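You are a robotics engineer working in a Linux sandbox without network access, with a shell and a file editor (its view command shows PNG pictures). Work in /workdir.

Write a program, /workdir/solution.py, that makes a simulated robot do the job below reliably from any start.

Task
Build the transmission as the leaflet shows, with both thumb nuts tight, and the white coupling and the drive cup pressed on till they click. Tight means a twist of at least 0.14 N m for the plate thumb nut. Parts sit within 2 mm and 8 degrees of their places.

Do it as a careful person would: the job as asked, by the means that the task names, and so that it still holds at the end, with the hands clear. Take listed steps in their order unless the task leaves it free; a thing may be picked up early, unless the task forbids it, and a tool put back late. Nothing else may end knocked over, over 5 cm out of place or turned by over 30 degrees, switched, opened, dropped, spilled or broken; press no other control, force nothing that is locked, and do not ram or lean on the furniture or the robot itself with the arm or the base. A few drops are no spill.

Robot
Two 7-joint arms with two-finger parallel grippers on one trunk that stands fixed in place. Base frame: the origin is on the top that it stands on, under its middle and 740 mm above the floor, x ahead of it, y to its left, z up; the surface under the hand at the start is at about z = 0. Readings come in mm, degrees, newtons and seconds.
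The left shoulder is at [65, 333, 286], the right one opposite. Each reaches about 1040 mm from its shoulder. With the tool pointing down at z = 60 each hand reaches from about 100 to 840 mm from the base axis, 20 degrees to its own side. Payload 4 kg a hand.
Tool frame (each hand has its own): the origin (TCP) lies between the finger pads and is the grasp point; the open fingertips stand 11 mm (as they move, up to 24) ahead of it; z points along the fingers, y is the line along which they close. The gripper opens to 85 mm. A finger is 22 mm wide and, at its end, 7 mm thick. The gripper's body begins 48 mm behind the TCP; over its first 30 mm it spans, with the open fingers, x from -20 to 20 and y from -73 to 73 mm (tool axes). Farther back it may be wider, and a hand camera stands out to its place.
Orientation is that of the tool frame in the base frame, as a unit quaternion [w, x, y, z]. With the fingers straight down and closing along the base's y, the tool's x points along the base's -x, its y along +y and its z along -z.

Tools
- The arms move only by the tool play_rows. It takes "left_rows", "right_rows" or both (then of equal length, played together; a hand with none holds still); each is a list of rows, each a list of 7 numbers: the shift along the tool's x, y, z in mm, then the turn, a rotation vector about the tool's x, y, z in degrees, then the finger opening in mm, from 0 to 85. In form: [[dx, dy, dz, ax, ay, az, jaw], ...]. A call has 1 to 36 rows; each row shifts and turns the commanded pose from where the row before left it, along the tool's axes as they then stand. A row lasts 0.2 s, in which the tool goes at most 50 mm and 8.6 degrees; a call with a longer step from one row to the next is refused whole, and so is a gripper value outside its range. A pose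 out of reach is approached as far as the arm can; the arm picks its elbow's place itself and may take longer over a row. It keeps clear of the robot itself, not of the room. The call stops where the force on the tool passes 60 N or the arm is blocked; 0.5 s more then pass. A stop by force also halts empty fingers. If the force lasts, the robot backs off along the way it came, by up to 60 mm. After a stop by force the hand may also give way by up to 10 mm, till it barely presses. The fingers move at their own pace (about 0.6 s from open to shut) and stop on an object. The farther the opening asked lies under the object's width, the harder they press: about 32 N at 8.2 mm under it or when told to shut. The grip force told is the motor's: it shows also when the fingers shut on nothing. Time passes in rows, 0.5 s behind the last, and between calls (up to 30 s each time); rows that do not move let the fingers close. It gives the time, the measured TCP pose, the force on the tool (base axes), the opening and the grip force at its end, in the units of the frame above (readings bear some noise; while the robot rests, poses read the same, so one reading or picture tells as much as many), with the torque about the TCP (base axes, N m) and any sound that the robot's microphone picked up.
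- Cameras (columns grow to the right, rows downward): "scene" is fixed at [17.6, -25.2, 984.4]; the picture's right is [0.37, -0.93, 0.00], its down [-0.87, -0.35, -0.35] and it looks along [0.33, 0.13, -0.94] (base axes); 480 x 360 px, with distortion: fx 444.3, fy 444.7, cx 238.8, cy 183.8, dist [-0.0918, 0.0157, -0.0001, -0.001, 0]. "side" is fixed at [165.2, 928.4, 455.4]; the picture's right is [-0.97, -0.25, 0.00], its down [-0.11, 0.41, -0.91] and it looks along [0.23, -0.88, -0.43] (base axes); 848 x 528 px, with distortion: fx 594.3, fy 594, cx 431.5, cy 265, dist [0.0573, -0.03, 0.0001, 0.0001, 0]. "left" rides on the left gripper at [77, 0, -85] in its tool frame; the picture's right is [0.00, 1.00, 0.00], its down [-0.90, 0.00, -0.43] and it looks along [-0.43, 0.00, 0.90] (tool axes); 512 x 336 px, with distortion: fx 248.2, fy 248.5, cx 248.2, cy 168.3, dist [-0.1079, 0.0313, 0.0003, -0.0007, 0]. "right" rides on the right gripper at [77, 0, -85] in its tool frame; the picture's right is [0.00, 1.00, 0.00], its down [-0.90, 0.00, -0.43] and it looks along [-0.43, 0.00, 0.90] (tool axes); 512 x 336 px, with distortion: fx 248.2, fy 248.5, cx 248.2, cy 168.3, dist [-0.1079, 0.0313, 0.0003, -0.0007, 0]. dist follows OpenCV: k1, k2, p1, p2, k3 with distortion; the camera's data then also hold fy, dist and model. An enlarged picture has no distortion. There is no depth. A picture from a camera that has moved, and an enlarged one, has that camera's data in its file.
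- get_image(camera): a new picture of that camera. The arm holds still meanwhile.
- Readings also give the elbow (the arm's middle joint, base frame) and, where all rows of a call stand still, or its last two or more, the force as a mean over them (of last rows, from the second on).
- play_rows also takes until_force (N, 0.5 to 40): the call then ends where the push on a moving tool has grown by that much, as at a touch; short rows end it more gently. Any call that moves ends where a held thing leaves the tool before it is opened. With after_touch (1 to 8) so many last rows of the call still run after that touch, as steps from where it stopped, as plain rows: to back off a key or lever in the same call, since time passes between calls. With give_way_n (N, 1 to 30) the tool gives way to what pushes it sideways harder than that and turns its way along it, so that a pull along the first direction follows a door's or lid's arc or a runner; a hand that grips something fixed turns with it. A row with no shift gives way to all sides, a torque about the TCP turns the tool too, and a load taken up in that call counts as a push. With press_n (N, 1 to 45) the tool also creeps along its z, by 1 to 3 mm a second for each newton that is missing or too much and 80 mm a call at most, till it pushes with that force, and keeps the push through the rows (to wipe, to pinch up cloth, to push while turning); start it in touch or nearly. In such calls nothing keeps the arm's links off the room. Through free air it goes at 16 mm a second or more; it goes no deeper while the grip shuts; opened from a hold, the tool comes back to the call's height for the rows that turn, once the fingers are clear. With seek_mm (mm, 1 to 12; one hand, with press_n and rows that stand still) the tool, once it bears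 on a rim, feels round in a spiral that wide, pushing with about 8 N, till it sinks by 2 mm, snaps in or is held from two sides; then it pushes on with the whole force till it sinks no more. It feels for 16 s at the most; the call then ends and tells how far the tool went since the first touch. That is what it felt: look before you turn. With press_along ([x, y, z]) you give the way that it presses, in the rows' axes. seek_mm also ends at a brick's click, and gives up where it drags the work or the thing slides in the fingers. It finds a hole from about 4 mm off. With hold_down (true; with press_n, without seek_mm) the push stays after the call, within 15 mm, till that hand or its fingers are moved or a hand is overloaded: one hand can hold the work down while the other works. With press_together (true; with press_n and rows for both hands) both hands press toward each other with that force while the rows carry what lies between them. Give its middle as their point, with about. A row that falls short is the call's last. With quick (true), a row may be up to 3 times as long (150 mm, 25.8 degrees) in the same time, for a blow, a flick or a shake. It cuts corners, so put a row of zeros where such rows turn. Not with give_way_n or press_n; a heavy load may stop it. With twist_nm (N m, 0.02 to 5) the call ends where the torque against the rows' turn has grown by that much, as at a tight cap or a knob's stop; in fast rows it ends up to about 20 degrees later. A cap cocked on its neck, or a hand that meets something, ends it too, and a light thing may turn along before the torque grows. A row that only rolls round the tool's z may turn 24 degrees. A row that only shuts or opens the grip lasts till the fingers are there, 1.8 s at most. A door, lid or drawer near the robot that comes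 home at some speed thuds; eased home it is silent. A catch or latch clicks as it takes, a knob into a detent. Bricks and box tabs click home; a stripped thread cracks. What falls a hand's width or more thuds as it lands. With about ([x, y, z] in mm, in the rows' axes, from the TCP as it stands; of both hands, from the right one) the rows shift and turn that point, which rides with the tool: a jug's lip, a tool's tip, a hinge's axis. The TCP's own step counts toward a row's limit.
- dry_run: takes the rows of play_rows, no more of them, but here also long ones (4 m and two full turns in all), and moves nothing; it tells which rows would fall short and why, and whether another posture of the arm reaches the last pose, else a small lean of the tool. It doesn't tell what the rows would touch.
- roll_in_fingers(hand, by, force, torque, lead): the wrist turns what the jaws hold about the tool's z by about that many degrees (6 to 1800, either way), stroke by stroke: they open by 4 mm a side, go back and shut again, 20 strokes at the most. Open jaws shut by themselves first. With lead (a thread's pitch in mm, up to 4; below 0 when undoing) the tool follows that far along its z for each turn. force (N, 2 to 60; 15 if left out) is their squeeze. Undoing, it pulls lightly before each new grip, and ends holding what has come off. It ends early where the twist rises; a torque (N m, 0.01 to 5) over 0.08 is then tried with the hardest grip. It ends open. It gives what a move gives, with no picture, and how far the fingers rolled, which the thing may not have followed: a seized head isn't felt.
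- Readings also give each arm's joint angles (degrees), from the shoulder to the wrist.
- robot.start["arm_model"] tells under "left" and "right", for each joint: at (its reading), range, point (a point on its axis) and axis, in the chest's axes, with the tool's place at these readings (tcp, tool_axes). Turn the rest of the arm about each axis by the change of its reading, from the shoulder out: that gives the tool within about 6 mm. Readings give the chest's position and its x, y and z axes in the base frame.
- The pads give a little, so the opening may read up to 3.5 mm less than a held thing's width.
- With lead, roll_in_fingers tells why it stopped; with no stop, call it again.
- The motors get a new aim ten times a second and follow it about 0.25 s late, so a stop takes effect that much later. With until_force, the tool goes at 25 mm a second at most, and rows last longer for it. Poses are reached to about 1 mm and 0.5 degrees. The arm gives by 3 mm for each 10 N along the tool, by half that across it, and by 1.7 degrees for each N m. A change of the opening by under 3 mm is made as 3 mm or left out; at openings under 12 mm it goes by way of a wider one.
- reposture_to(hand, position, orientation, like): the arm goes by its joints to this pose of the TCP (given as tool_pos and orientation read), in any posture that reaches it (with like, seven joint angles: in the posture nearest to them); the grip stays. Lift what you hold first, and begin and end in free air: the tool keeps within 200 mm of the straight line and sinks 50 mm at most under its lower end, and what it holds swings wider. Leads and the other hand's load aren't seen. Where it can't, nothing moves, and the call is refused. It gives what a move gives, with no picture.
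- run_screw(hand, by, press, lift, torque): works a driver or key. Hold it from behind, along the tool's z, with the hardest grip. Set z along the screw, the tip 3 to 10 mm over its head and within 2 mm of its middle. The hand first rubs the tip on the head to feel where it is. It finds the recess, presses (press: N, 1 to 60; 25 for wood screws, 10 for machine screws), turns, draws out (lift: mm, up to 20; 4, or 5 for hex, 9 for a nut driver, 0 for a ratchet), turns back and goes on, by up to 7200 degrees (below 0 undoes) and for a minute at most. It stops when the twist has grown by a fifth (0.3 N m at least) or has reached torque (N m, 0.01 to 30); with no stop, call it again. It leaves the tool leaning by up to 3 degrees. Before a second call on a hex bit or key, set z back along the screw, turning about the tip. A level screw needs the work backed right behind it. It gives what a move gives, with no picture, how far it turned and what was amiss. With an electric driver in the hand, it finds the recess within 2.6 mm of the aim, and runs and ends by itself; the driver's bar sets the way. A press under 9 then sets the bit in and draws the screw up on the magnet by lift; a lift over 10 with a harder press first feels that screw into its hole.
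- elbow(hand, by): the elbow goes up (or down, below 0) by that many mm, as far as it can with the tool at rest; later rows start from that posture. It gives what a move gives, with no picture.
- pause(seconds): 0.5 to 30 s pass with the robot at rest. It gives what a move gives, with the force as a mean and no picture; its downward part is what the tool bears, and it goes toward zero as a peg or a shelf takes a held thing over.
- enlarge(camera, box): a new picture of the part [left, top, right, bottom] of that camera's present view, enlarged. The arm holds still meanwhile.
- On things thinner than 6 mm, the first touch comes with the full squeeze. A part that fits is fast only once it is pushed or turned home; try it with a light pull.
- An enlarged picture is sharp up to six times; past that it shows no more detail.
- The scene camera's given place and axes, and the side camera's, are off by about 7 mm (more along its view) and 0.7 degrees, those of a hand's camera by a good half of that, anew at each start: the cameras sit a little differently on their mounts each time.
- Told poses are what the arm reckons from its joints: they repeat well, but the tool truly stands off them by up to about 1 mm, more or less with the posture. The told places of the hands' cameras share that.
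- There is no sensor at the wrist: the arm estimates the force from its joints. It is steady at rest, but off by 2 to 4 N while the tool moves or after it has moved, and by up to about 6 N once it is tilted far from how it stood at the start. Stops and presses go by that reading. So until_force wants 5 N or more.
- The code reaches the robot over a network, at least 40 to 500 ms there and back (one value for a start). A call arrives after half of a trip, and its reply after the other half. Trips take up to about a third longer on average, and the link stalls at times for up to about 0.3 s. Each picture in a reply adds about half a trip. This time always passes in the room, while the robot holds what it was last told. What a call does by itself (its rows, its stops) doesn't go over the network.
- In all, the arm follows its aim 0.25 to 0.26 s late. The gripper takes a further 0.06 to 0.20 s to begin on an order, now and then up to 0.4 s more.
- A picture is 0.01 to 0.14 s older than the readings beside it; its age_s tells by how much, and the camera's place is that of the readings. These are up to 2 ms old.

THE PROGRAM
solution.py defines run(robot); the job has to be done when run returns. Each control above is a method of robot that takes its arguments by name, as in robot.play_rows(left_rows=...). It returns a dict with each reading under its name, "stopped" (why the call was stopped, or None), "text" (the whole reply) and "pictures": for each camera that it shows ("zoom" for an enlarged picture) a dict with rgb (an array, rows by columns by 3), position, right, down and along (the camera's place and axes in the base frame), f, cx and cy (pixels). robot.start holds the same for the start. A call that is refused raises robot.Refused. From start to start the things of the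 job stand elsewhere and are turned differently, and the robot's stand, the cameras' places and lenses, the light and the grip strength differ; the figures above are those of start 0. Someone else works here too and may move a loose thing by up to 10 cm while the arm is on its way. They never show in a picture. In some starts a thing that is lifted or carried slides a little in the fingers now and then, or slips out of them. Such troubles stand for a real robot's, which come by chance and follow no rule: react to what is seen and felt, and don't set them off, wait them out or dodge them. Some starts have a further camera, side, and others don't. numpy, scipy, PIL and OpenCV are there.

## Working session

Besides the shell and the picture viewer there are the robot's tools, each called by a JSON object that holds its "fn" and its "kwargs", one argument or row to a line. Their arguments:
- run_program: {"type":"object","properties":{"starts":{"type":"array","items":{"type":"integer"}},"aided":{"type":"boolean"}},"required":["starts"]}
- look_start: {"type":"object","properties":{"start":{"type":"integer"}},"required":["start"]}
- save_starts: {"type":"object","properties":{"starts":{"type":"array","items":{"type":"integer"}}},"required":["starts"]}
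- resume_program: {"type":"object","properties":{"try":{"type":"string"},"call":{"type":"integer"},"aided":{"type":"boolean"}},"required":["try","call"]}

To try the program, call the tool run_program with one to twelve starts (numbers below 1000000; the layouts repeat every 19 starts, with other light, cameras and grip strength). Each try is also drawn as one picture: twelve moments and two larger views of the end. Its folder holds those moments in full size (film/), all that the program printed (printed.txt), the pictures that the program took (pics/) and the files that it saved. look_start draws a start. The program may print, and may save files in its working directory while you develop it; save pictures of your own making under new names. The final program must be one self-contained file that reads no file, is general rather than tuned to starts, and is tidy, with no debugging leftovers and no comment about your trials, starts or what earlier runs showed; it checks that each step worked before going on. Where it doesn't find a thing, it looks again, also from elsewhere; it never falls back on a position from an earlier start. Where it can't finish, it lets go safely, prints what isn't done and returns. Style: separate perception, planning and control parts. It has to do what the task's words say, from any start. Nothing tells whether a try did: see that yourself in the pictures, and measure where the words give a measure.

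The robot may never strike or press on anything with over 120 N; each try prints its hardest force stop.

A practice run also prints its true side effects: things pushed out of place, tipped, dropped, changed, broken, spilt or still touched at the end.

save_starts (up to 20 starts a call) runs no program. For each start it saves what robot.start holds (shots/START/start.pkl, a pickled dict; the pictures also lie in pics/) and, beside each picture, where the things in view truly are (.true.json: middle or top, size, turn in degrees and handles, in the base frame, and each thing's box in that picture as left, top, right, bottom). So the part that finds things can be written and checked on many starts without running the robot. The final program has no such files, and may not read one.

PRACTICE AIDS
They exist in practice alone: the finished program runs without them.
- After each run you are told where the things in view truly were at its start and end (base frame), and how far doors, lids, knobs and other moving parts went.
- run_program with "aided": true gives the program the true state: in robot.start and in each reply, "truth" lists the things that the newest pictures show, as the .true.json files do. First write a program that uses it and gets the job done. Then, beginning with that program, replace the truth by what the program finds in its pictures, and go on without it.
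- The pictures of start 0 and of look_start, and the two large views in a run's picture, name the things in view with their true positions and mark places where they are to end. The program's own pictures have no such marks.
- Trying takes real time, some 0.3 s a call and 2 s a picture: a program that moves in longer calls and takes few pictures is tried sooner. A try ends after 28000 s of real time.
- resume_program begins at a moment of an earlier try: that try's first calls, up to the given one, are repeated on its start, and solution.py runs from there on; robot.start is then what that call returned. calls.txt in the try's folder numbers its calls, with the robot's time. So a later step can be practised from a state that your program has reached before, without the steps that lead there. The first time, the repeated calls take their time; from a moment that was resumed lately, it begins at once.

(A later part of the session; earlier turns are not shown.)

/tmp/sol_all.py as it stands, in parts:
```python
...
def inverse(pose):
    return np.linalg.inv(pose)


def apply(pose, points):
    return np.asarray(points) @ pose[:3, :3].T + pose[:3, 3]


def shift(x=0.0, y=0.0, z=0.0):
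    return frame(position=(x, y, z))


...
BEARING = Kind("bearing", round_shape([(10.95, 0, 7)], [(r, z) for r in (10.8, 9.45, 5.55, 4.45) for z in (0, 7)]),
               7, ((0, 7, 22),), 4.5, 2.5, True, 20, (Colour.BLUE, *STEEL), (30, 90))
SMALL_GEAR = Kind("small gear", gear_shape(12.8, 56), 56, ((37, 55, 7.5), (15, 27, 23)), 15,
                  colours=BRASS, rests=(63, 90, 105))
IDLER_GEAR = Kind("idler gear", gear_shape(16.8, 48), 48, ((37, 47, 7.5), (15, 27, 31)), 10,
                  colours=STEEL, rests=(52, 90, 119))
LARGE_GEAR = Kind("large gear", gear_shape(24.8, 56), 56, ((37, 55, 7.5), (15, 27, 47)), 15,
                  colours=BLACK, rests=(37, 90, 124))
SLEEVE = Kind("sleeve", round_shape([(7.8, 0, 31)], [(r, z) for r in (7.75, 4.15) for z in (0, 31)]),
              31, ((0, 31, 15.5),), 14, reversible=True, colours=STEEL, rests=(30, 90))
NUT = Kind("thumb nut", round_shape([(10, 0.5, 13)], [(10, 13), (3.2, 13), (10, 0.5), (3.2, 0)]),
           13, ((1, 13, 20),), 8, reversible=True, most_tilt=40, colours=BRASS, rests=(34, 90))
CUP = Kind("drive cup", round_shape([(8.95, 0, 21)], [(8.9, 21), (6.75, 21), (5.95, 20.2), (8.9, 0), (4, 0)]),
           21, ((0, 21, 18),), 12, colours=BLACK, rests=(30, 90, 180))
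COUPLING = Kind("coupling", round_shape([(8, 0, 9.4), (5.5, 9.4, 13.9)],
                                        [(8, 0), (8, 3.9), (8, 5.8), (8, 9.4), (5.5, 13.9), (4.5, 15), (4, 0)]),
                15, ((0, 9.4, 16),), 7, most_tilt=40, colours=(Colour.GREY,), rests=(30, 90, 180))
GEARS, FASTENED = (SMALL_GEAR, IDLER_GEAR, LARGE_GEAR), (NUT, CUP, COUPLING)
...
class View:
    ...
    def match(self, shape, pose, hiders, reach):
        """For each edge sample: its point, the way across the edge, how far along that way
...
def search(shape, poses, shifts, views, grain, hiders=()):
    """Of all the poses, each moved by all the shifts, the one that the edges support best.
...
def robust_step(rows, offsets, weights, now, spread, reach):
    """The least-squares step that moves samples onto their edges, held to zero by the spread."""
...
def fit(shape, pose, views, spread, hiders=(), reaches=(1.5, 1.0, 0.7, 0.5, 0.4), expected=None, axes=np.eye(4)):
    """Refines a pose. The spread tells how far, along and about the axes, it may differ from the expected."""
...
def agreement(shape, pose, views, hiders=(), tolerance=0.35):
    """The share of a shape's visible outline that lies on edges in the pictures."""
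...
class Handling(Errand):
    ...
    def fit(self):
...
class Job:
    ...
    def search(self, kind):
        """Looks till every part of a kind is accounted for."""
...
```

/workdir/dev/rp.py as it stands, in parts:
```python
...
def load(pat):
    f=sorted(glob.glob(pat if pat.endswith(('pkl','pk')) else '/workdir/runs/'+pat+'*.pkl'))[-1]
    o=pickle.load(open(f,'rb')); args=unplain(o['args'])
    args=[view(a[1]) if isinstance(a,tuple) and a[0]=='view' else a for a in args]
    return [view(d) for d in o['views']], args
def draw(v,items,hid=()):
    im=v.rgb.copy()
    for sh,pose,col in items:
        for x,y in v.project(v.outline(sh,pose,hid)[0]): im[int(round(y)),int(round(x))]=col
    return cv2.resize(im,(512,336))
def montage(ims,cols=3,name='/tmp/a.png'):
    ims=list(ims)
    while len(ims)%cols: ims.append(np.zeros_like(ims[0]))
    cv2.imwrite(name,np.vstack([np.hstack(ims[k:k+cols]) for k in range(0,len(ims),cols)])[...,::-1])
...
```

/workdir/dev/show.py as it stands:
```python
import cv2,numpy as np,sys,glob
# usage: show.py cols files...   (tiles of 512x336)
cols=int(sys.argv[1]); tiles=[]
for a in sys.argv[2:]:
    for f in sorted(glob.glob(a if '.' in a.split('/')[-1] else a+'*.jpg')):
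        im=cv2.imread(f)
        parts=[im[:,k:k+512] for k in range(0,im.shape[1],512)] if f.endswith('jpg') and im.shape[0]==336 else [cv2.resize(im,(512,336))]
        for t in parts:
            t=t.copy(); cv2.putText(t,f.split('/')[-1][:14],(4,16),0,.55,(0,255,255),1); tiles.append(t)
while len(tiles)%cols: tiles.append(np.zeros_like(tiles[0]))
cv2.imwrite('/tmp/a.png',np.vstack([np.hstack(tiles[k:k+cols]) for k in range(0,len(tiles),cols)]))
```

```bash
cd /workdir; cat dev/stat.py | head -40; python3 dev/stat.py 016 | cut -c1-260; grep -h "seek" runs/016_start*/log.txt | cut -c1-330 | head -30
```

```text
import re,sys,glob,collections,numpy as np
np.set_printoptions(precision=1,suppress=True,linewidth=220)
T=collections.defaultdict(list); M=collections.defaultdict(list); Bs=[]
for d in sys.argv[1:]:
  for f in sorted(glob.glob(f'/workdir/runs/{d}*/printed.txt')):
    prev=None
    for l in open(f):
        m=re.search(r'touch (.*) over (\S+)',l)
        if m: T[m[1]+(' 2nd' if prev==m[1] else '')].append(float(m[2])); prev=m[1]
        elif '  .. ' not in l: prev=None
        m=re.search(r's (\D*) misfit \[(.*?)\] s(\S+)',l)
        if m: M[m[1]].append([*map(float,m[2].split()),float(m[3])*10])
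        m=re.search(r'  base d\d+ .* s(\d\.\d+)',l)
        if m: Bs.append(float(m[1]))
for k in sorted(T): print('touch',k,np.sort(T[k]) if len(T[k])<26 else np.percentile(T[k],[0,5,25,50,75,90,95,100]),len(T[k]))
for k in sorted(M):
    a=np.array(M[k]); print('misfit',k,len(a),*[f'{n}{np.percentile(a[:,j],[0,10,50,90,100])}' for j,n in enumerate(('aside','over','tilt','score'))])
print('base scores',np.percentile(Bs,[0,1,5,25,50])*100)
touch bearing [-0.1  0.9  1.4  2.2  2.9  4.5  9.8 10.7] 41
touch bearing 2nd [ 2.4  3.9  4.5  4.5  9.   9.  10. ] 7
touch coupling [5.  6.6 6.7 7.3] 4
touch coupling 2nd [3.7 3.9 4.3 4.6] 4
touch drive cup [0.7 1.5 1.6 1.8] 4
touch idler gear [0.  0.5 0.5 0.6 0.7 1.1 1.5] 7
touch large gear [0.1 0.1 0.2 0.3 1.  1.  1.2] 7
touch sleeve [ 0.2  0.5  0.6  0.7  0.7  0.8  0.9  0.9  1.   1.3  1.8 44.2] 12
touch sleeve 2nd [-0.5] 1
touch small gear [-0.5 -0.1 -0.1 -0.   0.3  2.4 10.7 10.8 10.9 11.1 11.1 11.3] 12
touch small gear 2nd [ 1.1 10.2 10.2 10.3 10.4 10.7] 6
touch thumb nut [2.9 3.3 3.8 4.1 4.3 4.5 4.6 4.7 4.9 5.3 5.4 5.4 5.6 6.3] 14
touch thumb nut 2nd [3.3 3.3 3.4 3.6 3.8 3.9 4.2 4.5 4.8] 9
touch upper plate [-0.4 -0.4 -0.4 -0.3  0.3] 5
misfit bearing 39 aside[0.  0.1 0.3 0.6 0.7] over[-1.5 -0.2  0.3  0.6  0.9] tilt[0.3 0.7 1.3 2.8 4. ] score[3.1 7.  7.9 8.5 8.8]
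misfit coupling 8 aside[0.  0.2 0.5 0.8 0.9] over[0.5 0.9 3.  5.8 6.1] tilt[0.5 0.6 1.1 2.  2.6] score[5.9 5.9 6.  6.3 6.6]
misfit drive cup 8 aside[0.3 0.4 0.5 1.  1.3] over[-0.4  0.3  1.3  2.1  2.2] tilt[0.8 0.8 1.2 2.4 2.4] score[6.1 6.1 7.  7.5 8.1]
misfit idler gear 7 aside[0.2 0.3 0.7 1.  1.1] over[-0.4 -0.3  0.4  1.   1.4] tilt[0.5 0.6 0.7 0.9 0.9] score[4.2 4.3 5.  5.3 5.5]
misfit large gear 7 aside[0.4 0.5 0.6 0.8 0.9] over[-0.1 -0.   0.   0.8  0.8] tilt[0.2 0.2 0.4 0.5 0.7] score[4.5 4.7 5.1 5.4 5.6]
misfit sleeve 12 aside[0.3 0.3 0.5 1.  1.1] over[-0.1  0.5  0.7  1.4  1.4] tilt[0.2 0.2 0.7 1.1 2.2] score[5.7 6.5 7.  7.8 8.2]
misfit small gear 7 aside[0.1 0.2 0.6 0.9 1.1] over[-1.2 -0.8  0.   0.3  0.5] tilt[0.4 0.4 0.6 0.7 0.7] score[5.  5.1 5.7 5.8 5.9]
misfit thumb nut 23 aside[0.1 0.1 0.3 0.6 0.7] over[-0.8 -0.1  5.4  6.8  7.1] tilt[0.3 0.7 1.3 2.6 3. ] score[5.3 5.6 6.2 6.8 7.9]
misfit upper plate 5 aside[0.5 0.5 0.7 0.8 0.9] over[-0.9 -0.7 -0.2  0.   0. ] tilt[0.1 0.3 0.8 1.1 1.1] score[6.9 7.1 7.5 8.4 8.5]
base scores [41.  56.4 67.  74.  77. ]
620 t1110.9 play_rows left [0. 0. 0. 0. 0. 0.] 11.0 {'press_n': 8, 'seek_mm': 3} -> [338.    9.3  97.2] F[ 1.3 -1.8 -2.5] M[0.28 0.05 0.02] w18.2 {'stopped': 'stopped in row 3 (left hand): it sank and bears again, or is held from two sides; the commanded pose is now the measured one', 'the left tool went since the first touch': 
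651 t1147.7 play_rows left [0. 0. 0. 0. 0. 0.] 11.0 {'press_n': 8, 'seek_mm': 3} -> [338.4   7.9  96.7] F[ 1.  -0.7 -1.9] M[ 0.16  0.27 -0.11] w18.2 {'stopped': 'stopped in row 3 (left hand): it sank and bears again, or is held from two sides; the commanded pose is now the measured one', 'the left tool went since the first touch
736 t1421.3 play_rows left [0. 0. 0. 0. 0. 0.] 7.0 {'press_n': 8, 'seek_mm': 3} -> [335.1 121.1  97.2] F[ 0.  -2.3  0.2] M[ 0.13  0.17 -0.13] w15.6 {'stopped': 'stopped in row 3 (left hand): it sank and bears again, or is held from two sides; the commanded pose is now the measured one', 'the left tool went since the first touch'
97 t196.8 play_rows left [0. 0. 0. 0. 0. 0.] 13.0 {'press_n': 8, 'seek_mm': 3} -> [334.5  11.5  49. ] F[1.8 0.3 5.3] M[ 0.12  0.11 -0.19] w21.1 {'the left tool went since the first touch': [-4.3, -10.2, -0.9]}
128 t262.4 play_rows right [0. 0. 0. 0. 0. 0.] 13.0 {'press_n': 8, 'seek_mm': 3} -> [333.9  -6.2  55. ] F[ 0.4 -2.5  6.4] M[0.35 0.14 0.03] w22.1 {'the right tool went since the first touch': [-3.5, 0.2, -1.3]}
135 t285.4 play_rows right [0. 0. 0. 0. 0. 0.] 13.0 {'press_n': 8, 'seek_mm': 3} -> [338.3   1.4  55.5] F[-2.7 -2.2  5.8] M[ 0.3  -0.1   0.11] w22.1 {'the right tool went since the first touch': [-1.1, 3.9, -0.6]}
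142 t301.2 play_rows right [0. 0. 0. 0. 0. 0.] 13.0 {'press_n': 8, 'seek_mm': 3} -> [334.2   4.9  56.1] F[-2.  -1.4  6.3] M[0.2  0.07 0.18] w22.1 {'the right tool went since the first touch': [-4.9, 6.4, 0.5]}
386 t712.3 play_rows left [0. 0. 0. 0. 0. 0.] 6.5 {'press_n': 8, 'seek_mm': 3} -> [339.8  66.1  64.2] F[-4.6 -7.1  5.1] M[-0.3  0.1 -0.1] w15.1 {'the left tool went since the first touch': [0.1, 1.7, -1.8]}
568 t985.6 play_rows right [0. 0. 0. 0. 0. 0.] 11.0 {'press_n': 8, 'seek_mm': 3} -> [337.   57.4  96.9] F[-0.6 -0.6 -0.3] M[ 0.28 -0.14  0.18] w18.4 {'stopped': 'stopped in row 3 (right hand): it sank and bears again, or is held from two sides; the commanded pose is now the measured one', 'the right tool went since the first tou
612 t1225.1 play_rows right [0. 0. 0. 0. 0. 0.] 11.0 {'press_n': 8, 'seek_mm': 3} -> [334.4 -90.2  95.5] F[-1.2 -2.8  0.1] M[ 0.39 -0.04  0.06] w18.4 {'stopped': 'stopped in row 3 (right hand): it sank and bears again, or is held from two sides; the commanded pose is now the measured one', 'the right tool went since the first to
698 t1516.6 play_rows left [0. 0. 0. 0. 0. 0.] 7.0 {'press_n': 8, 'seek_mm': 3} -> [337.9  22.9  96.5] F[ 2.3 -4.4  6.3] M[ 0.1   0.39 -0.08] w16.1 {'the left tool went since the first touch': [-0.1, 1.3, -2.9]}
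512 t749.9 play_rows left [0. 0. 0. 0. 0. 0.] 11.0 {'press_n': 8, 'seek_mm': 3} -> [297.   96.9  98.1] F[-1.5 -0.6  0.2] M[ 0.05 -0.36  0.09] w18.5 {'stopped': 'stopped in row 3 (left hand): it sank and bears again, or is held from two sides; the commanded pose is now the measured one', 'the left tool went since the first touch'
587 t998.9 play_rows left [0. 0. 0. 0. 0. 0.] 11.0 {'press_n': 8, 'seek_mm': 3} -> [271.6 -47.4  96.1] F[ 0.7 -1.  -0.6] M[0.16 0.02 0.12] w18.5 {'stopped': 'stopped in row 3 (left hand): it sank and bears again, or is held from two sides; the commanded pose is now the measured one', 'the left tool went since the first touch': [
618 t1042.9 play_rows left [0. 0. 0. 0. 0. 0.] 11.0 {'press_n': 8, 'seek_mm': 3} -> [270.  -48.8  94.8] F[-0.1  1.3  7.4] M[ 0.14 -0.15 -0.15] w18.9 {'the left tool went since the first touch': [0.1, 0.1, -2.4]}
702 t1316.4 play_rows left [0. 0. 0. 0. 0. 0.] 7.0 {'press_n': 8, 'seek_mm': 3} -> [290.1  64.3  95.2] F[-0.5 -2.6 -1.4] M[ 0.09 -0.19  0.1 ] w15.7 {'stopped': 'stopped in row 3 (left hand): it sank and bears again, or is held from two sides; the commanded pose is now the measured one', 'the left tool went since the first touch'
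127 t230.1 play_rows right [0. 0. 0. 0. 0. 0.] 13.0 {'press_n': 8, 'seek_mm': 3} -> [316.4  55.3  49.6] F[0.9 0.9 4.4] M[-0.06  0.1   0.1 ] w21.1 {'the right tool went since the first touch': [0.4, 2.1, 0.0]}
392 t552.3 play_rows right [0. 0. 0. 0. 0. 0.] 13.0 {'press_n': 8, 'seek_mm': 3} -> [316.8  52.9  88.5] F[3.4 0.9 8.9] M[0.09 0.38 0.15] w21.1 {'the right tool went since the first touch': [0.4, -3.0, 0.0]}
452 t621.6 play_rows left [0. 0. 0. 0. 0. 0.] 11.0 {'press_n': 8, 'seek_mm': 3} -> [302.9 117.1  95.8] F[ 0.  -2.2  0.2] M[ 0.27 -0.17 -0.01] w18.4 {'stopped': 'stopped in row 3 (left hand): it sank and bears again, or is held from two sides; the commanded pose is now the measured one', 'the left tool went since the first touch'
483 t652.2 play_rows left [0. 0. 0. 0. 0. 0.] 11.0 {'press_n': 8, 'seek_mm': 3} -> [303.  116.4  97.7] F[-1.2  0.2  1.7] M[ 0.03 -0.3   0.11] w18.4 {'stopped': 'stopped in row 3 (left hand): it sank and bears again, or is held from two sides; the commanded pose is now the measured one', 'the left tool went since the first touch'
644 t1196.1 play_rows left [0. 0. 0. 0. 0. 0.] 7.0 {'press_n': 8, 'seek_mm': 3} -> [309.8  83.5  94.5] F[-1.4 -3.2  1.8] M[-0.08  0.05  0.01] w16.0 {'stopped': 'stopped in row 3 (left hand): it sank and bears again, or is held from two sides; the commanded pose is now the measured one', 'the left tool went since the first touch'
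97 t193.8 play_rows left [0. 0. 0. 0. 0. 0.] 13.0 {'press_n': 8, 'seek_mm': 3} -> [317.1  26.6  49. ] F[  2.6 -10.5   7.9] M[0.83 0.19 0.28] w21.2 {'the left tool went since the first touch': [-1.5, -0.9, -1.4]}
```

```bash
cd /workdir; grep -n -m1 -A22 "PLAN lower motor" runs/016_start11/printed.txt | cut -c1-230; grep -B6 -A3 -m1 seek runs/016_start11/log.txt | cut -c1-420
```

```text
4:[73 t133] PLAN lower motor bearing 7.3s left from [297.11 161.53  17.13] lean 0 tilt 0 w 22 open 38 cost 2.5 
5-[78 t169]   again bearing d004 0.0s [296.83 161.67  13.92] lean 0.1 hd -0.0 moved [-0.28  0.14  0.29] s0.81 truth[sealed bearing d[ 0.83 -1.33 -0.58] tilt0]
6-[81 t172]   there True [296.8  161.81  13.25] 0.68/0.79 d005
7-[86 t178]   hand d006 0.0s foot [ 0.45  0.31 25.21] change [ 0.28  0.31 -0.73] [ 0.15 -0.48  0.  ] s0.85
8-[90 t183]   base d007 0.1s [338.46 -17.36   0.46] lean 0.1 hd -89.9 moved [-0.29  0.22  0.46] s0.72
9-[94 t186]   hand d008 0.0s foot [ 0.74  0.34 24.79] change [ 0.29  0.03 -0.42] [0.15 0.01 0.  ] s0.87
10-[94 t186]   seat d009 vs base [-0.03  0.03 -0.06] alone [-0.19  0.23  0.08]
11-[96 t190]   touch bearing over 5.1 [-0.02 -0.27] F [ 0.4  0.3 -0.3]
12-[97 t197]   touch bearing over 3.9 [ -4.23 -10.54] F [1.8 0.3 5.3]
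13-[103 t203]   base d010 0.1s [338.9  -17.37   0.15] lean 0.1 hd -89.9 moved [ 0.44 -0.01 -0.31] s0.76
14-[103 t203]   slot d011 0.1s bearing misfit [ 0.29 -1.47  0.73] s0.31 
15-[103 t203] PLAN lower idler bearing 5.8s right from [296.95 217.31  17.64] lean 0 tilt 0 w 22 open 38 cost 2.4 
16-[109 t224]   again bearing d012 0.0s [297.04 218.28  13.53] lean 0.0 hd 0.0 moved [ 0.09  0.96 -0.61] s0.87 truth[sealed bearing d[ 1.04 -0.72 -0.97] tilt0]
17-[112 t227]   there True [297.03 218.32  13.87] 0.77/0.87 d013
18-[117 t233]   hand d014 0.1s foot [ 0.27  0.16 26.34] change [ 0.11  0.16 -0.25] [-0.09 -0.46  0.  ] s0.84
19-[121 t238]   base d015 0.2s [338.37 -16.53   0.15] lean 0.2 hd -90.1 moved [-0.53  0.84  0.  ] s0.77
20-[125 t242]   hand d016 0.1s foot [ 0.56  0.15 25.87] change [ 0.29 -0.01 -0.46] [-0.11 -0.01 -0.  ] s0.89
21-[125 t242]   seat d017 vs base [ 0.04  0.01 -0.01] alone [ 0.32 -0.02 -0.07]
22-[127 t245]   touch bearing over 10.7 [ 0.02 -0.33] F [-0.5 -2.  -1. ]
23-[128 t262]   touch bearing over 9.0 [-2.95  0.15] F [ 0.4 -2.5  6.4]
24-[132 t264]   hand d018 0.1s foot [-0.27  0.21 26.56] change [-0.83  0.06  0.68] [0.07 6.61 0.  ] s0.73
25-[132 t264]   seat d019 vs base [ 0.04  0.   -0.01] alone [ 0.21 -0.04 -0.02]
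26-[134 t268]   touch bearing over 9.8 [0.57 0.48] F [-1.  -1.5 -0.8]
87 t181.0 reposture_to left   {} -> [375.  -42.7 126. ] F[-0.4  0.1 -2.1] M[ 0.01  0.14 -0.09] w21.1 {}
89 t182.7 play_rows left [37.18 64.95 -0.32  0.    0.06  0.06] 13.0 {} -> [338.   22.4 127.4] F[-0.6 -1.3 -0.2] M[ 0.26 -0.12 -0.21] w21.1 {}
91 t184.1 play_rows left [-0.47 -0.18  3.72 -0.18  0.75  0.04] 13.0 {} -> [339.1  21.8 123.2] F[ 0.1 -1.7 -0.8] M[ 0.33  0.03 -0.1 ] w21.1 {}
92 t185.7 play_rows left [-0.48 -0.04 55.52  0.03  0.02  0.03] 13.0 {} -> [338.8  21.9  67.2] F[-0.9 -0.7 -2.5] M[ 0.18 -0.1  -0.1 ] w21.1 {}
95 t187.8 play_rows left [-0.33 -0.06 12.4  -0.11  0.    0.02] 13.0 {} -> [338.3  22.3  55. ] F[-0.7 -0.1 -1. ] M[ 0.11 -0.03  0.02] w21.1 {}
96 t189.6 play_rows left [-0.25 -0.13 13.97 -0.    0.02  0.02] 13.0 {'until_force': 6.0} -> [338.7  21.7  50.2] F[ 0.4  0.3 -0.3] M[ 0.09  0.13 -0.06] w21.1 {'stopped': "stopped in row 6 (left hand): the force on the tool changed by as much as was asked; the commanded pose now lies on the row's line, as far along as the tool got", 'stopped in row 6 (left hand)': "the force on the tool changed by as much as was asked;
97 t196.8 play_rows left [0. 0. 0. 0. 0. 0.] 13.0 {'press_n': 8, 'seek_mm': 3} -> [334.5  11.5  49. ] F[1.8 0.3 5.3] M[ 0.12  0.11 -0.19] w21.1 {'the left tool went since the first touch': [-4.3, -10.2, -0.9]}
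98 t198.5 play_rows left [0. 0. 0. 0. 0. 0.] 30.0 {} -> [334.4  11.5  49. ] F[-0.1  0.8 -0.3] M[ 0.06  0.12 -0.19] w30.4 {}
99 t200.3 play_rows left [  0.75   0.16 -74.73   0.    -0.    -0.  ] 30.0 {} -> [333.   12.2 120.6] F[ 1.1 -1.3 -1.2] M[ 0.28  0.25 -0.19] w30.4 {}
100 t201.8 play_rows left [-70.65  46.42  -6.39   0.12  -0.57   1.26] 30.0 {} -> [403.3  60.3 125.9] F[ 0.1 -1.5 -2.6] M[ 0.21  0.09 -0.07] w30.4 {}
```

```bash
cd /workdir; cat > dev/st2.py <<'EOF'
import re,sys,glob,collections,numpy as np
np.set_printoptions(precision=2,suppress=True,linewidth=220)
R=collections.defaultdict(list)
V=lambda s: np.array(s.split(),float)
for d in sys.argv[1:]:
  for f in sorted(glob.glob(f'/workdir/runs/{d}*/printed.txt')):
    cur=None
    for l in open(f):
        m=re.search(r'PLAN .* (left|right) from \[(.*?)\] lean (\d+) tilt (\S+)',l)
        if m: cur=dict(hand=m[1],lean=int(m[3]),tilt=float(m[4]),h=[],run=f.split('/')[-2],wide=V(m[2]))
        m=re.search(r'again (.*) d\d+ \S+ \[(.*?)\] lean',l)
        if m and cur: cur['kind']=m[1]; cur['again']=V(m[2])
        m=re.search(r'there True \[(.*?)\]',l)
        if m and cur: cur['there']=V(m[1])
        m=re.search(r'hand d\d+ \S+ foot \[(.*?)\] change \[(.*?)\]',l)
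        if m and cur: cur['h'].append((V(m[1]),V(m[2])))
        m=re.search(r'touch (.*) over (\S+)',l)
        if m and cur and len(cur['h'])>=2: cur['over']=float(m[2]); R[cur['kind']].append(cur); cur=None
for k,rs in R.items():
    rs=[r for r in rs if r['lean']<5 and abs(r['tilt'])<6]
    if not rs: continue
    q=lambda a: f'{np.median(a,0)}±{1.48*np.median(abs(a-np.median(a,0)),0)}'
    print(k,len(rs),'z mod7 again',q(np.array([[(r['again'][2]+3.5)%7-3.5,(r['there'][2]+3.5)%7-3.5] for r in rs])),'\n    ch1',q(np.array([r['h'][0][1] for r in rs])),'ch2',q(np.array([r['h'][1][1] for r in rs])),'\n    foot',q(np.array([r['h'][1][0] for r in rs])),'over',q(np.array([[r['over']] for r in rs])))
for r in R['bearing']:
    if abs(r['tilt'])<6: print(r['run'][9:],r['hand'][0],f"{r['there'][2]:.1f} foot {r['h'][1][0]} over {r['over']} tip {r['over']+r['h'][1][0][2]-24.1-4:.1f}",end=' | ')
EOF
python3 dev/st2.py 016; grep -h -A5 "touch bearing over 4.5" runs/016_start25/printed.txt | cut -c1-170 | head -14
```

```text
bearing 39 z mod7 again [0.04 0.  ]±[0.75 0.38] 
    ch1 [ 0.08  0.08 -0.15]±[0.27 0.1  0.41] ch2 [ 0.07  0.   -0.13]±[0.07 0.01 0.12] 
    foot [ 0.02  0.08 26.4 ]±[0.44 0.1  0.78] over [2.1]±[1.04]
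small gear 2 z mod7 again [0.07 0.1 ]±[0.41 0.69] 
    ch1 [ 0.34 -0.1  -0.38]±[0.21 0.04 0.27] ch2 [-0.04  0.01 -0.17]±[0.12 0.13 0.1 ] 
    foot [ 1.77 -0.08 63.33]±[2.62 0.1  0.06] over [0.1]±[0.3]
idler gear 3 z mod7 again [-0.03 -0.15]±[0.77 0.52] 
    ch1 [ 0.12 -0.22 -0.69]±[0.1  0.18 0.28] ch2 [ 0.    0.1  -0.28]±[0.04 0.03 0.25] 
    foot [ 0.51 -0.08 60.07]±[0.12 0.24 0.67] over [0.6]±[0.89]
large gear 4 z mod7 again [-0.05  0.15]±[0.36 0.46] 
    ch1 [ 0.18  0.03 -0.26]±[0.21 0.13 0.18] ch2 [ 0.28 -0.04  0.01]±[0.1  0.06 0.55] 
    foot [ 1.06 -0.   63.85]±[0.58 0.18 0.48] over [0.65]±[0.67]
sleeve 7 z mod7 again [-0.22  0.08]±[0.65 0.41] 
    ch1 [ 0.21  0.12 -0.41]±[0.34 0.13 0.13] ch2 [ 0.17  0.01 -0.08]±[0.09 0.04 0.18] 
    foot [ 0.12  0.13 41.14]±[0.49 0.18 0.56] over [0.8]±[0.3]
upper plate 5 z mod7 again [1.25 1.1 ]±[0.13 0.07] 
    ch1 [ 0.29 -0.03  0.43]±[0.13 0.13 0.21] ch2 [ 0.01  0.02 -0.01]±[0.06 0.01 0.03] 
    foot [ 0.36 -0.02 20.36]±[0.22 0.13 0.22] over [-0.4]±[0.]
thumb nut 12 z mod7 again [-1.52 -0.79]±[1.14 1.04] 
    ch1 [-0.77  0.13  0.41]±[0.9  0.05 0.35] ch2 [-0.71  0.01  0.83]±[0.35 0.04 0.23] 
    foot [-1.64  0.14 30.41]±[0.73 0.11 0.39] over [4.65]±[0.96]
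drive cup 4 z mod7 again [0.   0.13]±[0.18 0.16] 
    ch1 [-0.74  0.11  0.43]±[0.13 0.1  0.3 ] ch2 [-0.23  0.04  0.29]±[0.03 0.02 0.04] 
    foot [-1.05  0.16 34.17]±[0.61 0.07 0.33] over [1.55]±[0.22]
coupling 4 z mod7 again [-0.43 -0.75]±[2.39 2.14] 
    ch1 [-0.28  0.12 -1.04]±[0.51 0.06 1.47] ch2 [ 0.14  0.01 -0.21]±[0.2  0.01 0.28] 
    foot [-0.35  0.13 25.55]±[0.65 0.05 1.56] over [6.65]±[0.52]
0 r 14.0 foot [-0.52  0.09 26.98] over 1.1 tip -0.0 | 0 r 13.8 foot [ 0.33  0.13 26.59] over 1.9 tip 0.4 | 0 r 14.1 foot [ 0.31  0.12 27.22] over 1.4 tip 0.5 | 0 r -0.1 foot [-0.39  0.16 26.16] over 2.3 tip 0.4 | 0 r 7.1 foot [ 0.32  0.18 26.55] over 2.0 tip 0.4 | 0 l 14.4 foot [-0.19  0.04 28.36] over 2.6 tip 2.9 | 1 r 13.9 foot [ 0.11  0.02 25.74] over 2.9 tip 0.5 | 1 r 14.6 foot [-0.42  0.01 27.1 ] over 1.4 tip 0.4 | 1 r 14.1 foot [-0.07  0.04 26.84] over 1.3 tip 0.0 | 1 r 13.5 foot [ 0.57  0.03 25.4 ] over 2.8 tip 0.1 | 1 r 14.0 foot [ 0.43  0.03 25.82] over 2.0 tip -0.3 | 1 r 13.9 foot [-0.09  0.03 26.4 ] over 1.8 tip 0.1 | 11 l 13.2 foot [ 0.74  0.34 24.79] over 5.1 tip 1.8 | 11 r 13.9 foot [ 0.56  0.15 25.87] over 10.7 tip 8.5 | 11 r 14.0 foot [-0.51  0.15 26.27] over 2.2 tip 0.4 | 11 r 14.2 foot [ 0.25  0.17 26.29] over 2.1 tip 0.3 | 11 r 14.0 foot [ 1.06  0.28 26.08] over 2.0 tip -0.0 | 11 r 13.8 foot [ 0.4   0.28 25.89] over 2.3 tip 0.1 | 11 r 14.3 foot [ 0.32  0.24 27.07] over 1.0 tip -0.0 | 21 r 13.3 foot [ 0.58  0.06 26.02] over 2.8 tip 0.7 | 21 r 14.2 foot [ 0.01  0.05 27.12] over 0.3 tip -0.7 | 21 r 14.0 foot [-0.22  0.08 26.93] over -0.1 tip -1.3 | 21 r 13.9 foot [-0.03  0.1  26.51] over 1.4 tip -0.2 | 21 r 12.1 foot [-0.68  0.12 25.12] over 2.4 tip -0.6 | 21 r 13.0 foot [ 0.15  0.14 27.25] over 1.7 tip 0.8 | 22 r 13.1 foot [ 0.89  0.11 27.41] over 0.9 tip 0.2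 | 22 r 13.6 foot [-0.6   0.17 25.18] over 3.2 tip 0.3 | 22 r 0.4 foot [ 0.06  0.06 26.84] over 1.3 tip 0.0 | 25 r 16.0 foot [ 0.06 -0.39 27.4 ] over 2.3 tip 1.6 | 25 r 14.6 foot [ 0.57 -0.45 26.1 ] over 4.5 tip 2.5 | 25 r 15.4 foot [-0.17 -0.43 26.05] over 3.1 tip 1.1 | 25 r 15.3 foot [ 0.08 -0.39 26.64] over 2.1 tip 0.6 | 25 r 13.1 foot [-0.17 -0.39 25.26] over 4.3 tip 1.5 | 25 r 15.0 foot [-0.66 -0.42 27.04] over 2.6 tip 1.5 | 27 r 14.3 foot [-0.51  0.16 26.65] over 1.4 tip -0.1 | 27 r 14.1 foot [-0.24  0.11 26.07] over 1.9 tip -0.1 | 5 l 14.4 foot [ 0.02 -0.08 26.64] over 4.0 tip 2.5 | 5 r 13.9 foot [-0.3  -0.02 26.23] over 3.0 tip 1.1 | 5 r 13.6 foot [-0.11 -0.01 25.75] over 2.8 tip 0.4 | [126 t213]   touch bearing over 4.5 [ 0.2  -0.08] F [-0.2 -1.   0.7]
[127 t230]   touch bearing over 4.5 [0.57 2.23] F [0.9 0.9 4.4]
[133 t235]   base d018 0.1s [318.79  43.68  -0.55] lean 0.5 hd -82.0 moved [0.12 1.26 0.43] s0.72
[133 t235]   slot d019 0.0s bearing misfit [ 0.5  -0.46  2.6 ] s0.83 truth[sealed bearing d[ 2.99  0.16 -1.56] tilt0]
[133 t235] PLAN lower axle bearing 1.7s right from [295.41 212.18  17.92] lean 0 tilt 0 w 22 open 38 cost 0.8 
[138 t241]   again bearing d020 0.0s [298.97 214.07  14.87] lean 0.0 hd -0.0 moved [3.56 1.9  0.45] s0.77 truth[sealed bearing d[2.97 1.07 0.37] tilt0]
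[141 t243]   there True [298.96 214.1   15.44] 0.84/0.77 d021
--
[392 t552]   touch bearing over 4.5 [ 0.9  -2.04] F [3.4 0.9 8.9]
[398 t557]   base d090 0.1s [318.7   42.89  -0.24] lean 0.5 hd -81.8 moved [-0.34 -0.96  0.04] s0.76
[398 t557]   slot d091 0.1s bearing misfit [ 0.31 -0.01  2.58] s0.77 truth[sealed bearing d[ 2.74  0.18 -0.79] tilt0] truth[upper plate d[ 0.74 11.18  3.21] tilt0]
[398 t557] PLAN upper axle bearing 1.3s right from [243.4  212.27  17.89] lean 0 tilt 0 w 22 open 38 cost 0.8 
[403 t563]   again bearing d092 0.1s [247.29 213.62  14.69] lean 0.0 hd -0.0 moved [3.89 1.35 0.3 ] s0.63 truth[sealed bearing d[3.29 0.62 0.19] tilt0]
[406 t565]   there True [246.61 213.65  15.02] 0.82/0.63 d093
```

```bash
cd /workdir; grep -h " cal " runs/016_start*/printed.txt | cut -c1-200; grep -h "again" runs/016_start25/printed.txt | cut -c1-190 | head -12; grep -h "  base" runs/016_start25/printed.txt | cut -c1-130 | head -12; python3 dev/show.py 1 016_start25/d001 016_start25/d002
```

```text
[61 t87]   cal d001 6 [337.15  81.98   0.  ] lean 0.0 hd -87.3 [ 0.49  0.41  6.44  0.14 -0.09  0.07] mount [ 77.01   0.03 -84.32] bias [ 1.   -0.29 -0.07]
[74 t128]   cal d002 6 [335.38  81.25  -0.  ] lean 0.0 hd -87.3 [ 0.89 -2.57 -5.91  0.05  0.3   0.35] mount [ 76.96   0.08 -85.18] bias [-0.39 -1.06 -0.02]
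[61 t82]   cal d001 6 [361.95  40.28  -0.  ] lean 0.0 hd -81.5 [ 0.09 -1.52  5.07 -0.48 -0.03 -0.15] mount [ 76.89   0.05 -84.34] bias [ 1.08  0.27 -0.03]
[74 t122]   cal d002 6 [361.56  38.63  -0.  ] lean 0.0 hd -81.7 [ 0.18 -2.89  3.09 -0.5  -0.35  0.02] mount [ 76.78  -0.02 -84.97] bias [ 0.35 -1.03 -0.06]
[60 t91]   cal d001 6 [338.39 -16.48   0.  ] lean 0.0 hd -90.0 [ 1.29 -0.79 -2.57 -0.32  0.06  0.19] mount [ 76.98  -0.03 -84.32] bias [ 1.02  0.45 -0.05]
[73 t133]   cal d002 6 [338.75 -17.58  -0.  ] lean 0.0 hd -89.9 [-0.04  5.31  6.77  0.19  0.25  0.01] mount [ 78.07  -0.05 -84.3 ] bias [ 0.68 -0.82 -0.  ]
[60 t80]   cal d001 6 [282.47  22.22   0.  ] lean 0.0 hd -99.4 [ 3.35 -3.31 -6.45 -0.1  -0.04  0.4 ] mount [ 76.92  -0.05 -84.32] bias [-0.61 -0.88 -0.04]
[73 t119]   cal d002 6 [282.77  24.58  -0.  ] lean 0.0 hd -99.5 [-4.17  6.31 -0.91 -0.07 -0.   -0.16] mount [ 77.44   0.03 -84.74] bias [-0.7   0.52 -0.04]
[60 t83]   cal d001 6 [303.24 119.98   0.  ] lean 0.0 hd -86.3 [ 2.41  1.69 -4.19  0.05 -0.32  0.37] mount [ 76.94  -0.03 -84.28] bias [ 0.34 -0.9   0.01]
[73 t122]   cal d002 6 [303.08 120.18  -0.  ] lean 0.0 hd -86.5 [-2.55 -0.81 -2.   -0.19 -0.07 -0.34] mount [ 76.9   -0.04 -84.71] bias [-0.7  -0.08 -0.02]
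[60 t78]   cal d001 6 [318.58  43.43  -0.  ] lean 0.0 hd -82.0 [ 0.45 -1.04 -2.79 -0.33  0.35 -0.09] mount [ 76.87  -0.04 -84.26] bias [ 1.36 -0.28  0.03]
[73 t117]   cal d002 6 [315.01  43.09   0.  ] lean 0.0 hd -81.8 [-1.4   3.2  -4.01 -0.03  0.1   0.16] mount [ 76.91  -0.07 -84.93] bias [-0.16 -1.14 -0.01]
[61 t87]   cal d001 6 [287.76  33.55   0.  ] lean 0.0 hd -89.7 [-2.57  1.3   8.67 -0.49  0.1  -0.54] mount [ 76.83   0.05 -84.36] bias [-0.01 -1.   -0.03]
[74 t127]   cal d002 6 [287.91  34.07   0.  ] lean 0.0 hd -89.9 [-0.66  3.35 -3.83  0.16  0.01 -0.02] mount [ 76.92  -0.   -84.9 ] bias [-0.61  0.12 -0.07]
[60 t83]   cal d001 6 [321.5  -11.46   0.  ] lean 0.0 hd -86.9 [ 2.69 -2.7  -5.4   0.03  0.71 -0.18] mount [ 76.74  -0.09 -84.42] bias [ 0.82 -0.07 -0.01]
[73 t123]   cal d002 6 [320.09 -12.11  -0.  ] lean 0.0 hd -87.1 [ 1.28  0.35 -6.81  0.2   0.11 -0.22] mount [ 76.94   0.05 -84.84] bias [-0.05 -0.76 -0.04]
[79 t162]   again bearing d004 0.0s [247.08 326.4   15.78] lean 0.0 hd 0.0 moved [3.77 2.39 1.21] s0.67 truth[sealed bearing d[3.08 1.4  1.28] tilt0]
[108 t193]   again bearing d012 0.0s [298.42 325.95  14.57] lean 0.0 hd 0.0 moved [2.97 1.9  0.21] s0.84 truth[sealed bearing d[2.42 0.95 0.07] tilt0]
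[138 t241]   again bearing d020 0.0s [298.97 214.07  14.87] lean 0.0 hd -0.0 moved [3.56 1.9  0.45] s0.77 truth[sealed bearing d[2.97 1.07 0.37] tilt0]
[168 t278]   again small gear d028 0.1s [100.72 213.6    0.61] lean 0.1 hd -0.0 moved [3.19 1.39 0.32] s0.52 truth[small gear d[2.71 0.55 0.61] tilt0]
[198 t317]   again idler gear d036 0.5s [520.02 327.9   -0.55] lean 0.1 hd 0.0 moved [ 0.15 -0.23 -0.7 ] s0.43 truth[idler gear d[-0.98 -1.16 -0.55] tilt0]
[227 t347]   again large gear d044 0.8s [188.14   1.39  -0.27] lean 0.2 hd -0.0 moved [-2.52 -1.17 -0.2 ] s0.42 truth[large gear d[-0.84 -0.54 -0.27] tilt0]
[256 t378]   again sleeve d052 0.1s [381.92 343.55   7.22] lean 0.1 hd -0.0 moved [-0.66 -0.37  0.21] s0.60 truth[pillar sleeve d[-1.1  -1.44 -0.28] tilt0]
[285 t410]   again sleeve d060 0.1s [225.88  98.93  -0.22] lean 0.0 hd -0.0 moved [-2.56 -1.8  -0.51] s0.64 truth[pillar sleeve d[-1.13 -0.07 -0.72] tilt0]
[314 t442]   again upper plate d068 0.2s [ 397.15 -202.26   13.97] lean 0.3 hd -90.0 moved [-3.56 -1.14 -0.42] s0.82 truth[upper plate d[-0.86 -1.27 -1.03] tilt0]
[344 t487]   again bearing d076 0.1s [298.7  269.95  16.14] lean 0.0 hd -0.0 moved [3.25 1.83 1.7 ] s0.76 truth[sealed bearing d[2.7  0.95 1.64] tilt0]
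[373 t516]   again bearing d084 0.1s [246.03 269.66  12.55] lean 0.1 hd 0.0 moved [ 2.71  1.51 -1.87] s0.71 truth[sealed bearing d[ 2.03  0.66 -1.95] tilt0]
[403 t563]   again bearing d092 0.1s [247.29 213.62  14.69] lean 0.0 hd -0.0 moved [3.89 1.35 0.3 ] s0.63 truth[sealed bearing d[3.29 0.62 0.19] tilt0]
[91 t175]   base d007 0.1s [318.42  43.51   0.32] lean 0.2 hd -82.0 moved [3.41 0.43 0.32] s0.80
[103 t186]   base d010 0.1s [318.36  43.07  -1.37] lean 0.2 hd -82.1 moved [-0.06 -0.44 -1.69] s0.58
[120 t207]   base d015 0.2s [318.67  42.42  -0.98] lean 0.4 hd -81.8 moved [ 0.31 -0.65  0.39] s0.67
[133 t235]   base d018 0.1s [318.79  43.68  -0.55] lean 0.5 hd -82.0 moved [0.12 1.26 0.43] s0.72
[150 t253]   base d023 0.2s [318.51  43.78   0.32] lean 0.5 hd -82.0 moved [-0.28  0.09  0.86] s0.80
[162 t263]   base d026 0.1s [318.69  43.58  -1.03] lean 0.5 hd -82.0 moved [ 0.18 -0.2  -1.35] s0.72
[180 t290]   base d031 0.1s [318.62  43.03  -1.39] lean 0.3 hd -81.9 moved [-0.07 -0.55 -0.36] s0.69
[192 t301]   base d034 0.1s [318.79  44.95  -1.14] lean 0.3 hd -81.7 moved [0.17 1.92 0.25] s0.64
[210 t329]   base d039 0.1s [314.84  42.94  -0.2 ] lean 0.4 hd -81.9 moved [-3.94 -2.01  0.94] s0.74
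[222 t341]   base d042 0.1s [314.63  42.94  -0.92] lean 0.4 hd -81.8 moved [-0.21 -0.   -0.72] s0.71
[239 t360]   base d047 0.2s [314.94  42.64  -0.69] lean 0.5 hd -81.8 moved [ 0.31 -0.3   0.22] s0.77
[251 t371]   base d050 0.1s [315.38  42.75  -0.07] lean 0.5 hd -81.9 moved [0.44 0.11 0.63] s0.79Traceback (most recent call last):
  File "/workdir/dev/show.py", line 11, in <module>
    cv2.imwrite('/tmp/a.png',np.vstack([np.hstack(tiles[k:k+cols]) for k in range(0,len(tiles),cols)]))
                             ~~~~~~~~~^^^^^^^^^^^^^^^^^^^^^^^^^^^^^^^^^^^^^^^^^^^^^^^^^^^^^^^^^^^^^^^^
    return _nx.concatenate(arrs, 0, dtype=dtype, casting=casting)
           ~~~~~~~~~~~~~~~^^^^^^^^^^^^^^^^^^^^^^^^^^^^^^^^^^^^^^^
ValueError: need at least one array to concatenate
```

```bash
cd /workdir/dev; cat > dims.py <<'EOF'
from rp import *
import re,collections
def items(kindname,runs=('016','014','015','013')):
    out=[]
    for f in sorted(sum((glob.glob(f'/workdir/runs/{r}*/printed.txt') for r in runs),[])):
        cur=None
        for l in open(f):
            m=re.search(r'PLAN .* lean (\d+) tilt (\S+)',l)
            if m: cur=dict(lean=int(m[1]),tilt=float(m[2]))
            m=re.search(r'again (.*) d\d+',l)
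            if m and cur: cur['kind']=m[1]
            m=re.search(r'there True \[(.*?)\]',l)
            if m and cur: cur['there']=np.array(m[1].split(),float)
            m=re.search(r'hand (d\d+)',l)
            if m and cur and 'there' in cur:
                if cur['kind']==kindname and cur['lean']<5 and cur['there'][2]<20: out.append((f.split('/')[-2]+'/'+m[1],(cur['there'][2]+3.5)%7-3.5))
                cur=None
    return out
def study(kind,n=14):
    rows=[];res=[];w=[];data=[];ims=[]
    for name,dz in items(kind.name)[:n]:
        views,(k,expected,tool)=load(name)
        e=shift(z=-dz)@expected
        p=fit(kind.shape,e,views,(2,2,0.003,0.3,0.3,0.3),(),(1.2,1,.7,.5,.4,.3,.3),e)
        if agreement(kind.shape,p,views,(),0.2)<0.4: continue
        data.append((views[0],p)); ims.append(draw(views[0],[(kind.shape,p,(0,255,0))]))
    rims=np.unique(np.round(np.c_[np.hypot(*kind.shape.edges[:,:2].T),kind.shape.edges[:,2]],2),axis=0)
    cyl=[c[2] for c in kind.shape.cylinders]; N=2*len(rims)+len(cyl); cnt=np.zeros(len(rims)+len(cyl)); 
    for j,(v,p) in enumerate(data):
        pts,ac,off,wt=v.match(kind.shape,p,(),0.45)
        L=apply(inverse(p),pts); A=ac@p[:3,:3]; r=np.hypot(*L[:,:2].T); rad=L[:,:2]/r[:,None]
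        for i in range(len(L)):
            row=np.zeros(N+2*len(data)); row[N+2*j:N+2*j+2]=A[i,:2]
            d=np.hypot(*(rims-(r[i],L[i,2])).T); k=d.argmin()
            if d[k]<0.02: row[2*k]=A[i,:2]@rad[i]; row[2*k+1]=A[i,2]; cnt[k]+=wt[i]
            else: k=np.argmin(abs(np.array(cyl)-r[i])); row[2*len(rims)+k]=A[i,:2]@rad[i]; cnt[len(rims)+k]+=wt[i]
            rows.append(row);res.append(off[i]);w.append(wt[i])
    rows,res,w=map(np.array,(rows,res,w))
    x=robust_step(rows,res,w,np.zeros(rows.shape[1]),[0.3,0.1]*len(rims)+[0.3]*len(cyl)+[1]*2*len(data),0.4)
    print(kind.name,len(data),'rims',[(round(a+x[2*k],2),round(b+x[2*k+1],2),f'was {a},{b}',int(cnt[k]/len(data))) for k,(a,b) in enumerate(rims.tolist()) if cnt[k]>3*len(data)],'cyl',[(c,round(c+x[2*len(rims)+k],2),int(cnt[len(rims)+k]/len(data))) for k,c in enumerate(cyl)])
    return ims
if __name__=='__main__':
    np.set_printoptions(legacy='1.25')
    ims=[]
    for k in (NUT,CUP,COUPLING,BEARING,SLEEVE,SMALL_GEAR,IDLER_GEAR,LARGE_GEAR): ims+=study(k)[:2 if k in FASTENED else 1]
    montage(ims[:9],3)
EOF
python3 dims.py
```

```text
thumb nut 2 rims [(3.22, 12.98, 'was 3.2,13.0', 15), (9.86, 0.52, 'was 10.0,0.5', 6), (9.97, 13.0, 'was 10.0,13.0', 28)] cyl [(10, 10.0, 0)]
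drive cup 4 rims [(6.75, 21.01, 'was 6.75,21.0', 30), (8.93, 0.01, 'was 8.9,0.0', 17), (8.85, 20.99, 'was 8.9,21.0', 29)] cyl [(8.95, 8.95, 0)]
coupling 4 rims [(4.52, 15.0, 'was 4.5,15.0', 18), (5.52, 13.9, 'was 5.5,13.9', 20), (7.99, 0.0, 'was 8.0,0.0', 13), (8.1, 3.9, 'was 8.0,3.9', 14), (8.05, 5.8, 'was 8.0,5.8', 14), (8.01, 9.4, 'was 8.0,9.4', 15)] cyl [(8, 8.0, 0), (5.5, 5.51, 3)]
bearing 14 rims [(4.46, 6.99, 'was 4.45,7.0', 21), (5.61, 7.01, 'was 5.55,7.0', 26), (9.48, 6.95, 'was 9.45,7.0', 46), (10.83, 0.05, 'was 10.8,0.0', 19), (10.81, 6.99, 'was 10.8,7.0', 38)] cyl [(10.95, 10.95, 0)]
sleeve 11 rims [(4.16, 31.03, 'was 4.15,31.0', 18), (7.91, -0.0, 'was 7.75,0.0', 16), (7.79, 31.01, 'was 7.75,31.0', 26)] cyl [(7.8, 7.92, 6)]
small gear 4 rims [(2.67, 56.0, 'was 2.6,56.0', 15), (3.69, 1.1, 'was 3.75,1.1', 5), (3.71, 54.91, 'was 3.75,54.9', 7), (5.6, 8.72, 'was 5.75,8.7', 3), (5.79, 26.99, 'was 5.75,27.0', 7), (5.87, 34.99, 'was 5.75,35.0', 4), (12.92, 15.0, 'was 12.8,15.0', 16), (12.8, 27.0, 'was 12.8,27.0', 15)] cyl [(3.75, 3.69, 1), (5.75, 5.79, 2), (12.8, 12.94, 12)]Traceback (most recent call last):
  File "/workdir/dev/dims.py", line 45, in <module>
    for k in (NUT,CUP,COUPLING,BEARING,SLEEVE,SMALL_GEAR,IDLER_GEAR,LARGE_GEAR): ims+=study(k)[:2 if k in FASTENED else 1]
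                                                                                      ~~~~~^^^
  File "/workdir/dev/dims.py", line 39, in study
    x=robust_step(rows,res,w,np.zeros(rows.shape[1]),[0.3,0.1]*len(rims)+[0.3]*len(cyl)+[1]*2*len(data),0.4)
                                      ~~~~~~~~~~^^^
IndexError: tuple index out of range
```

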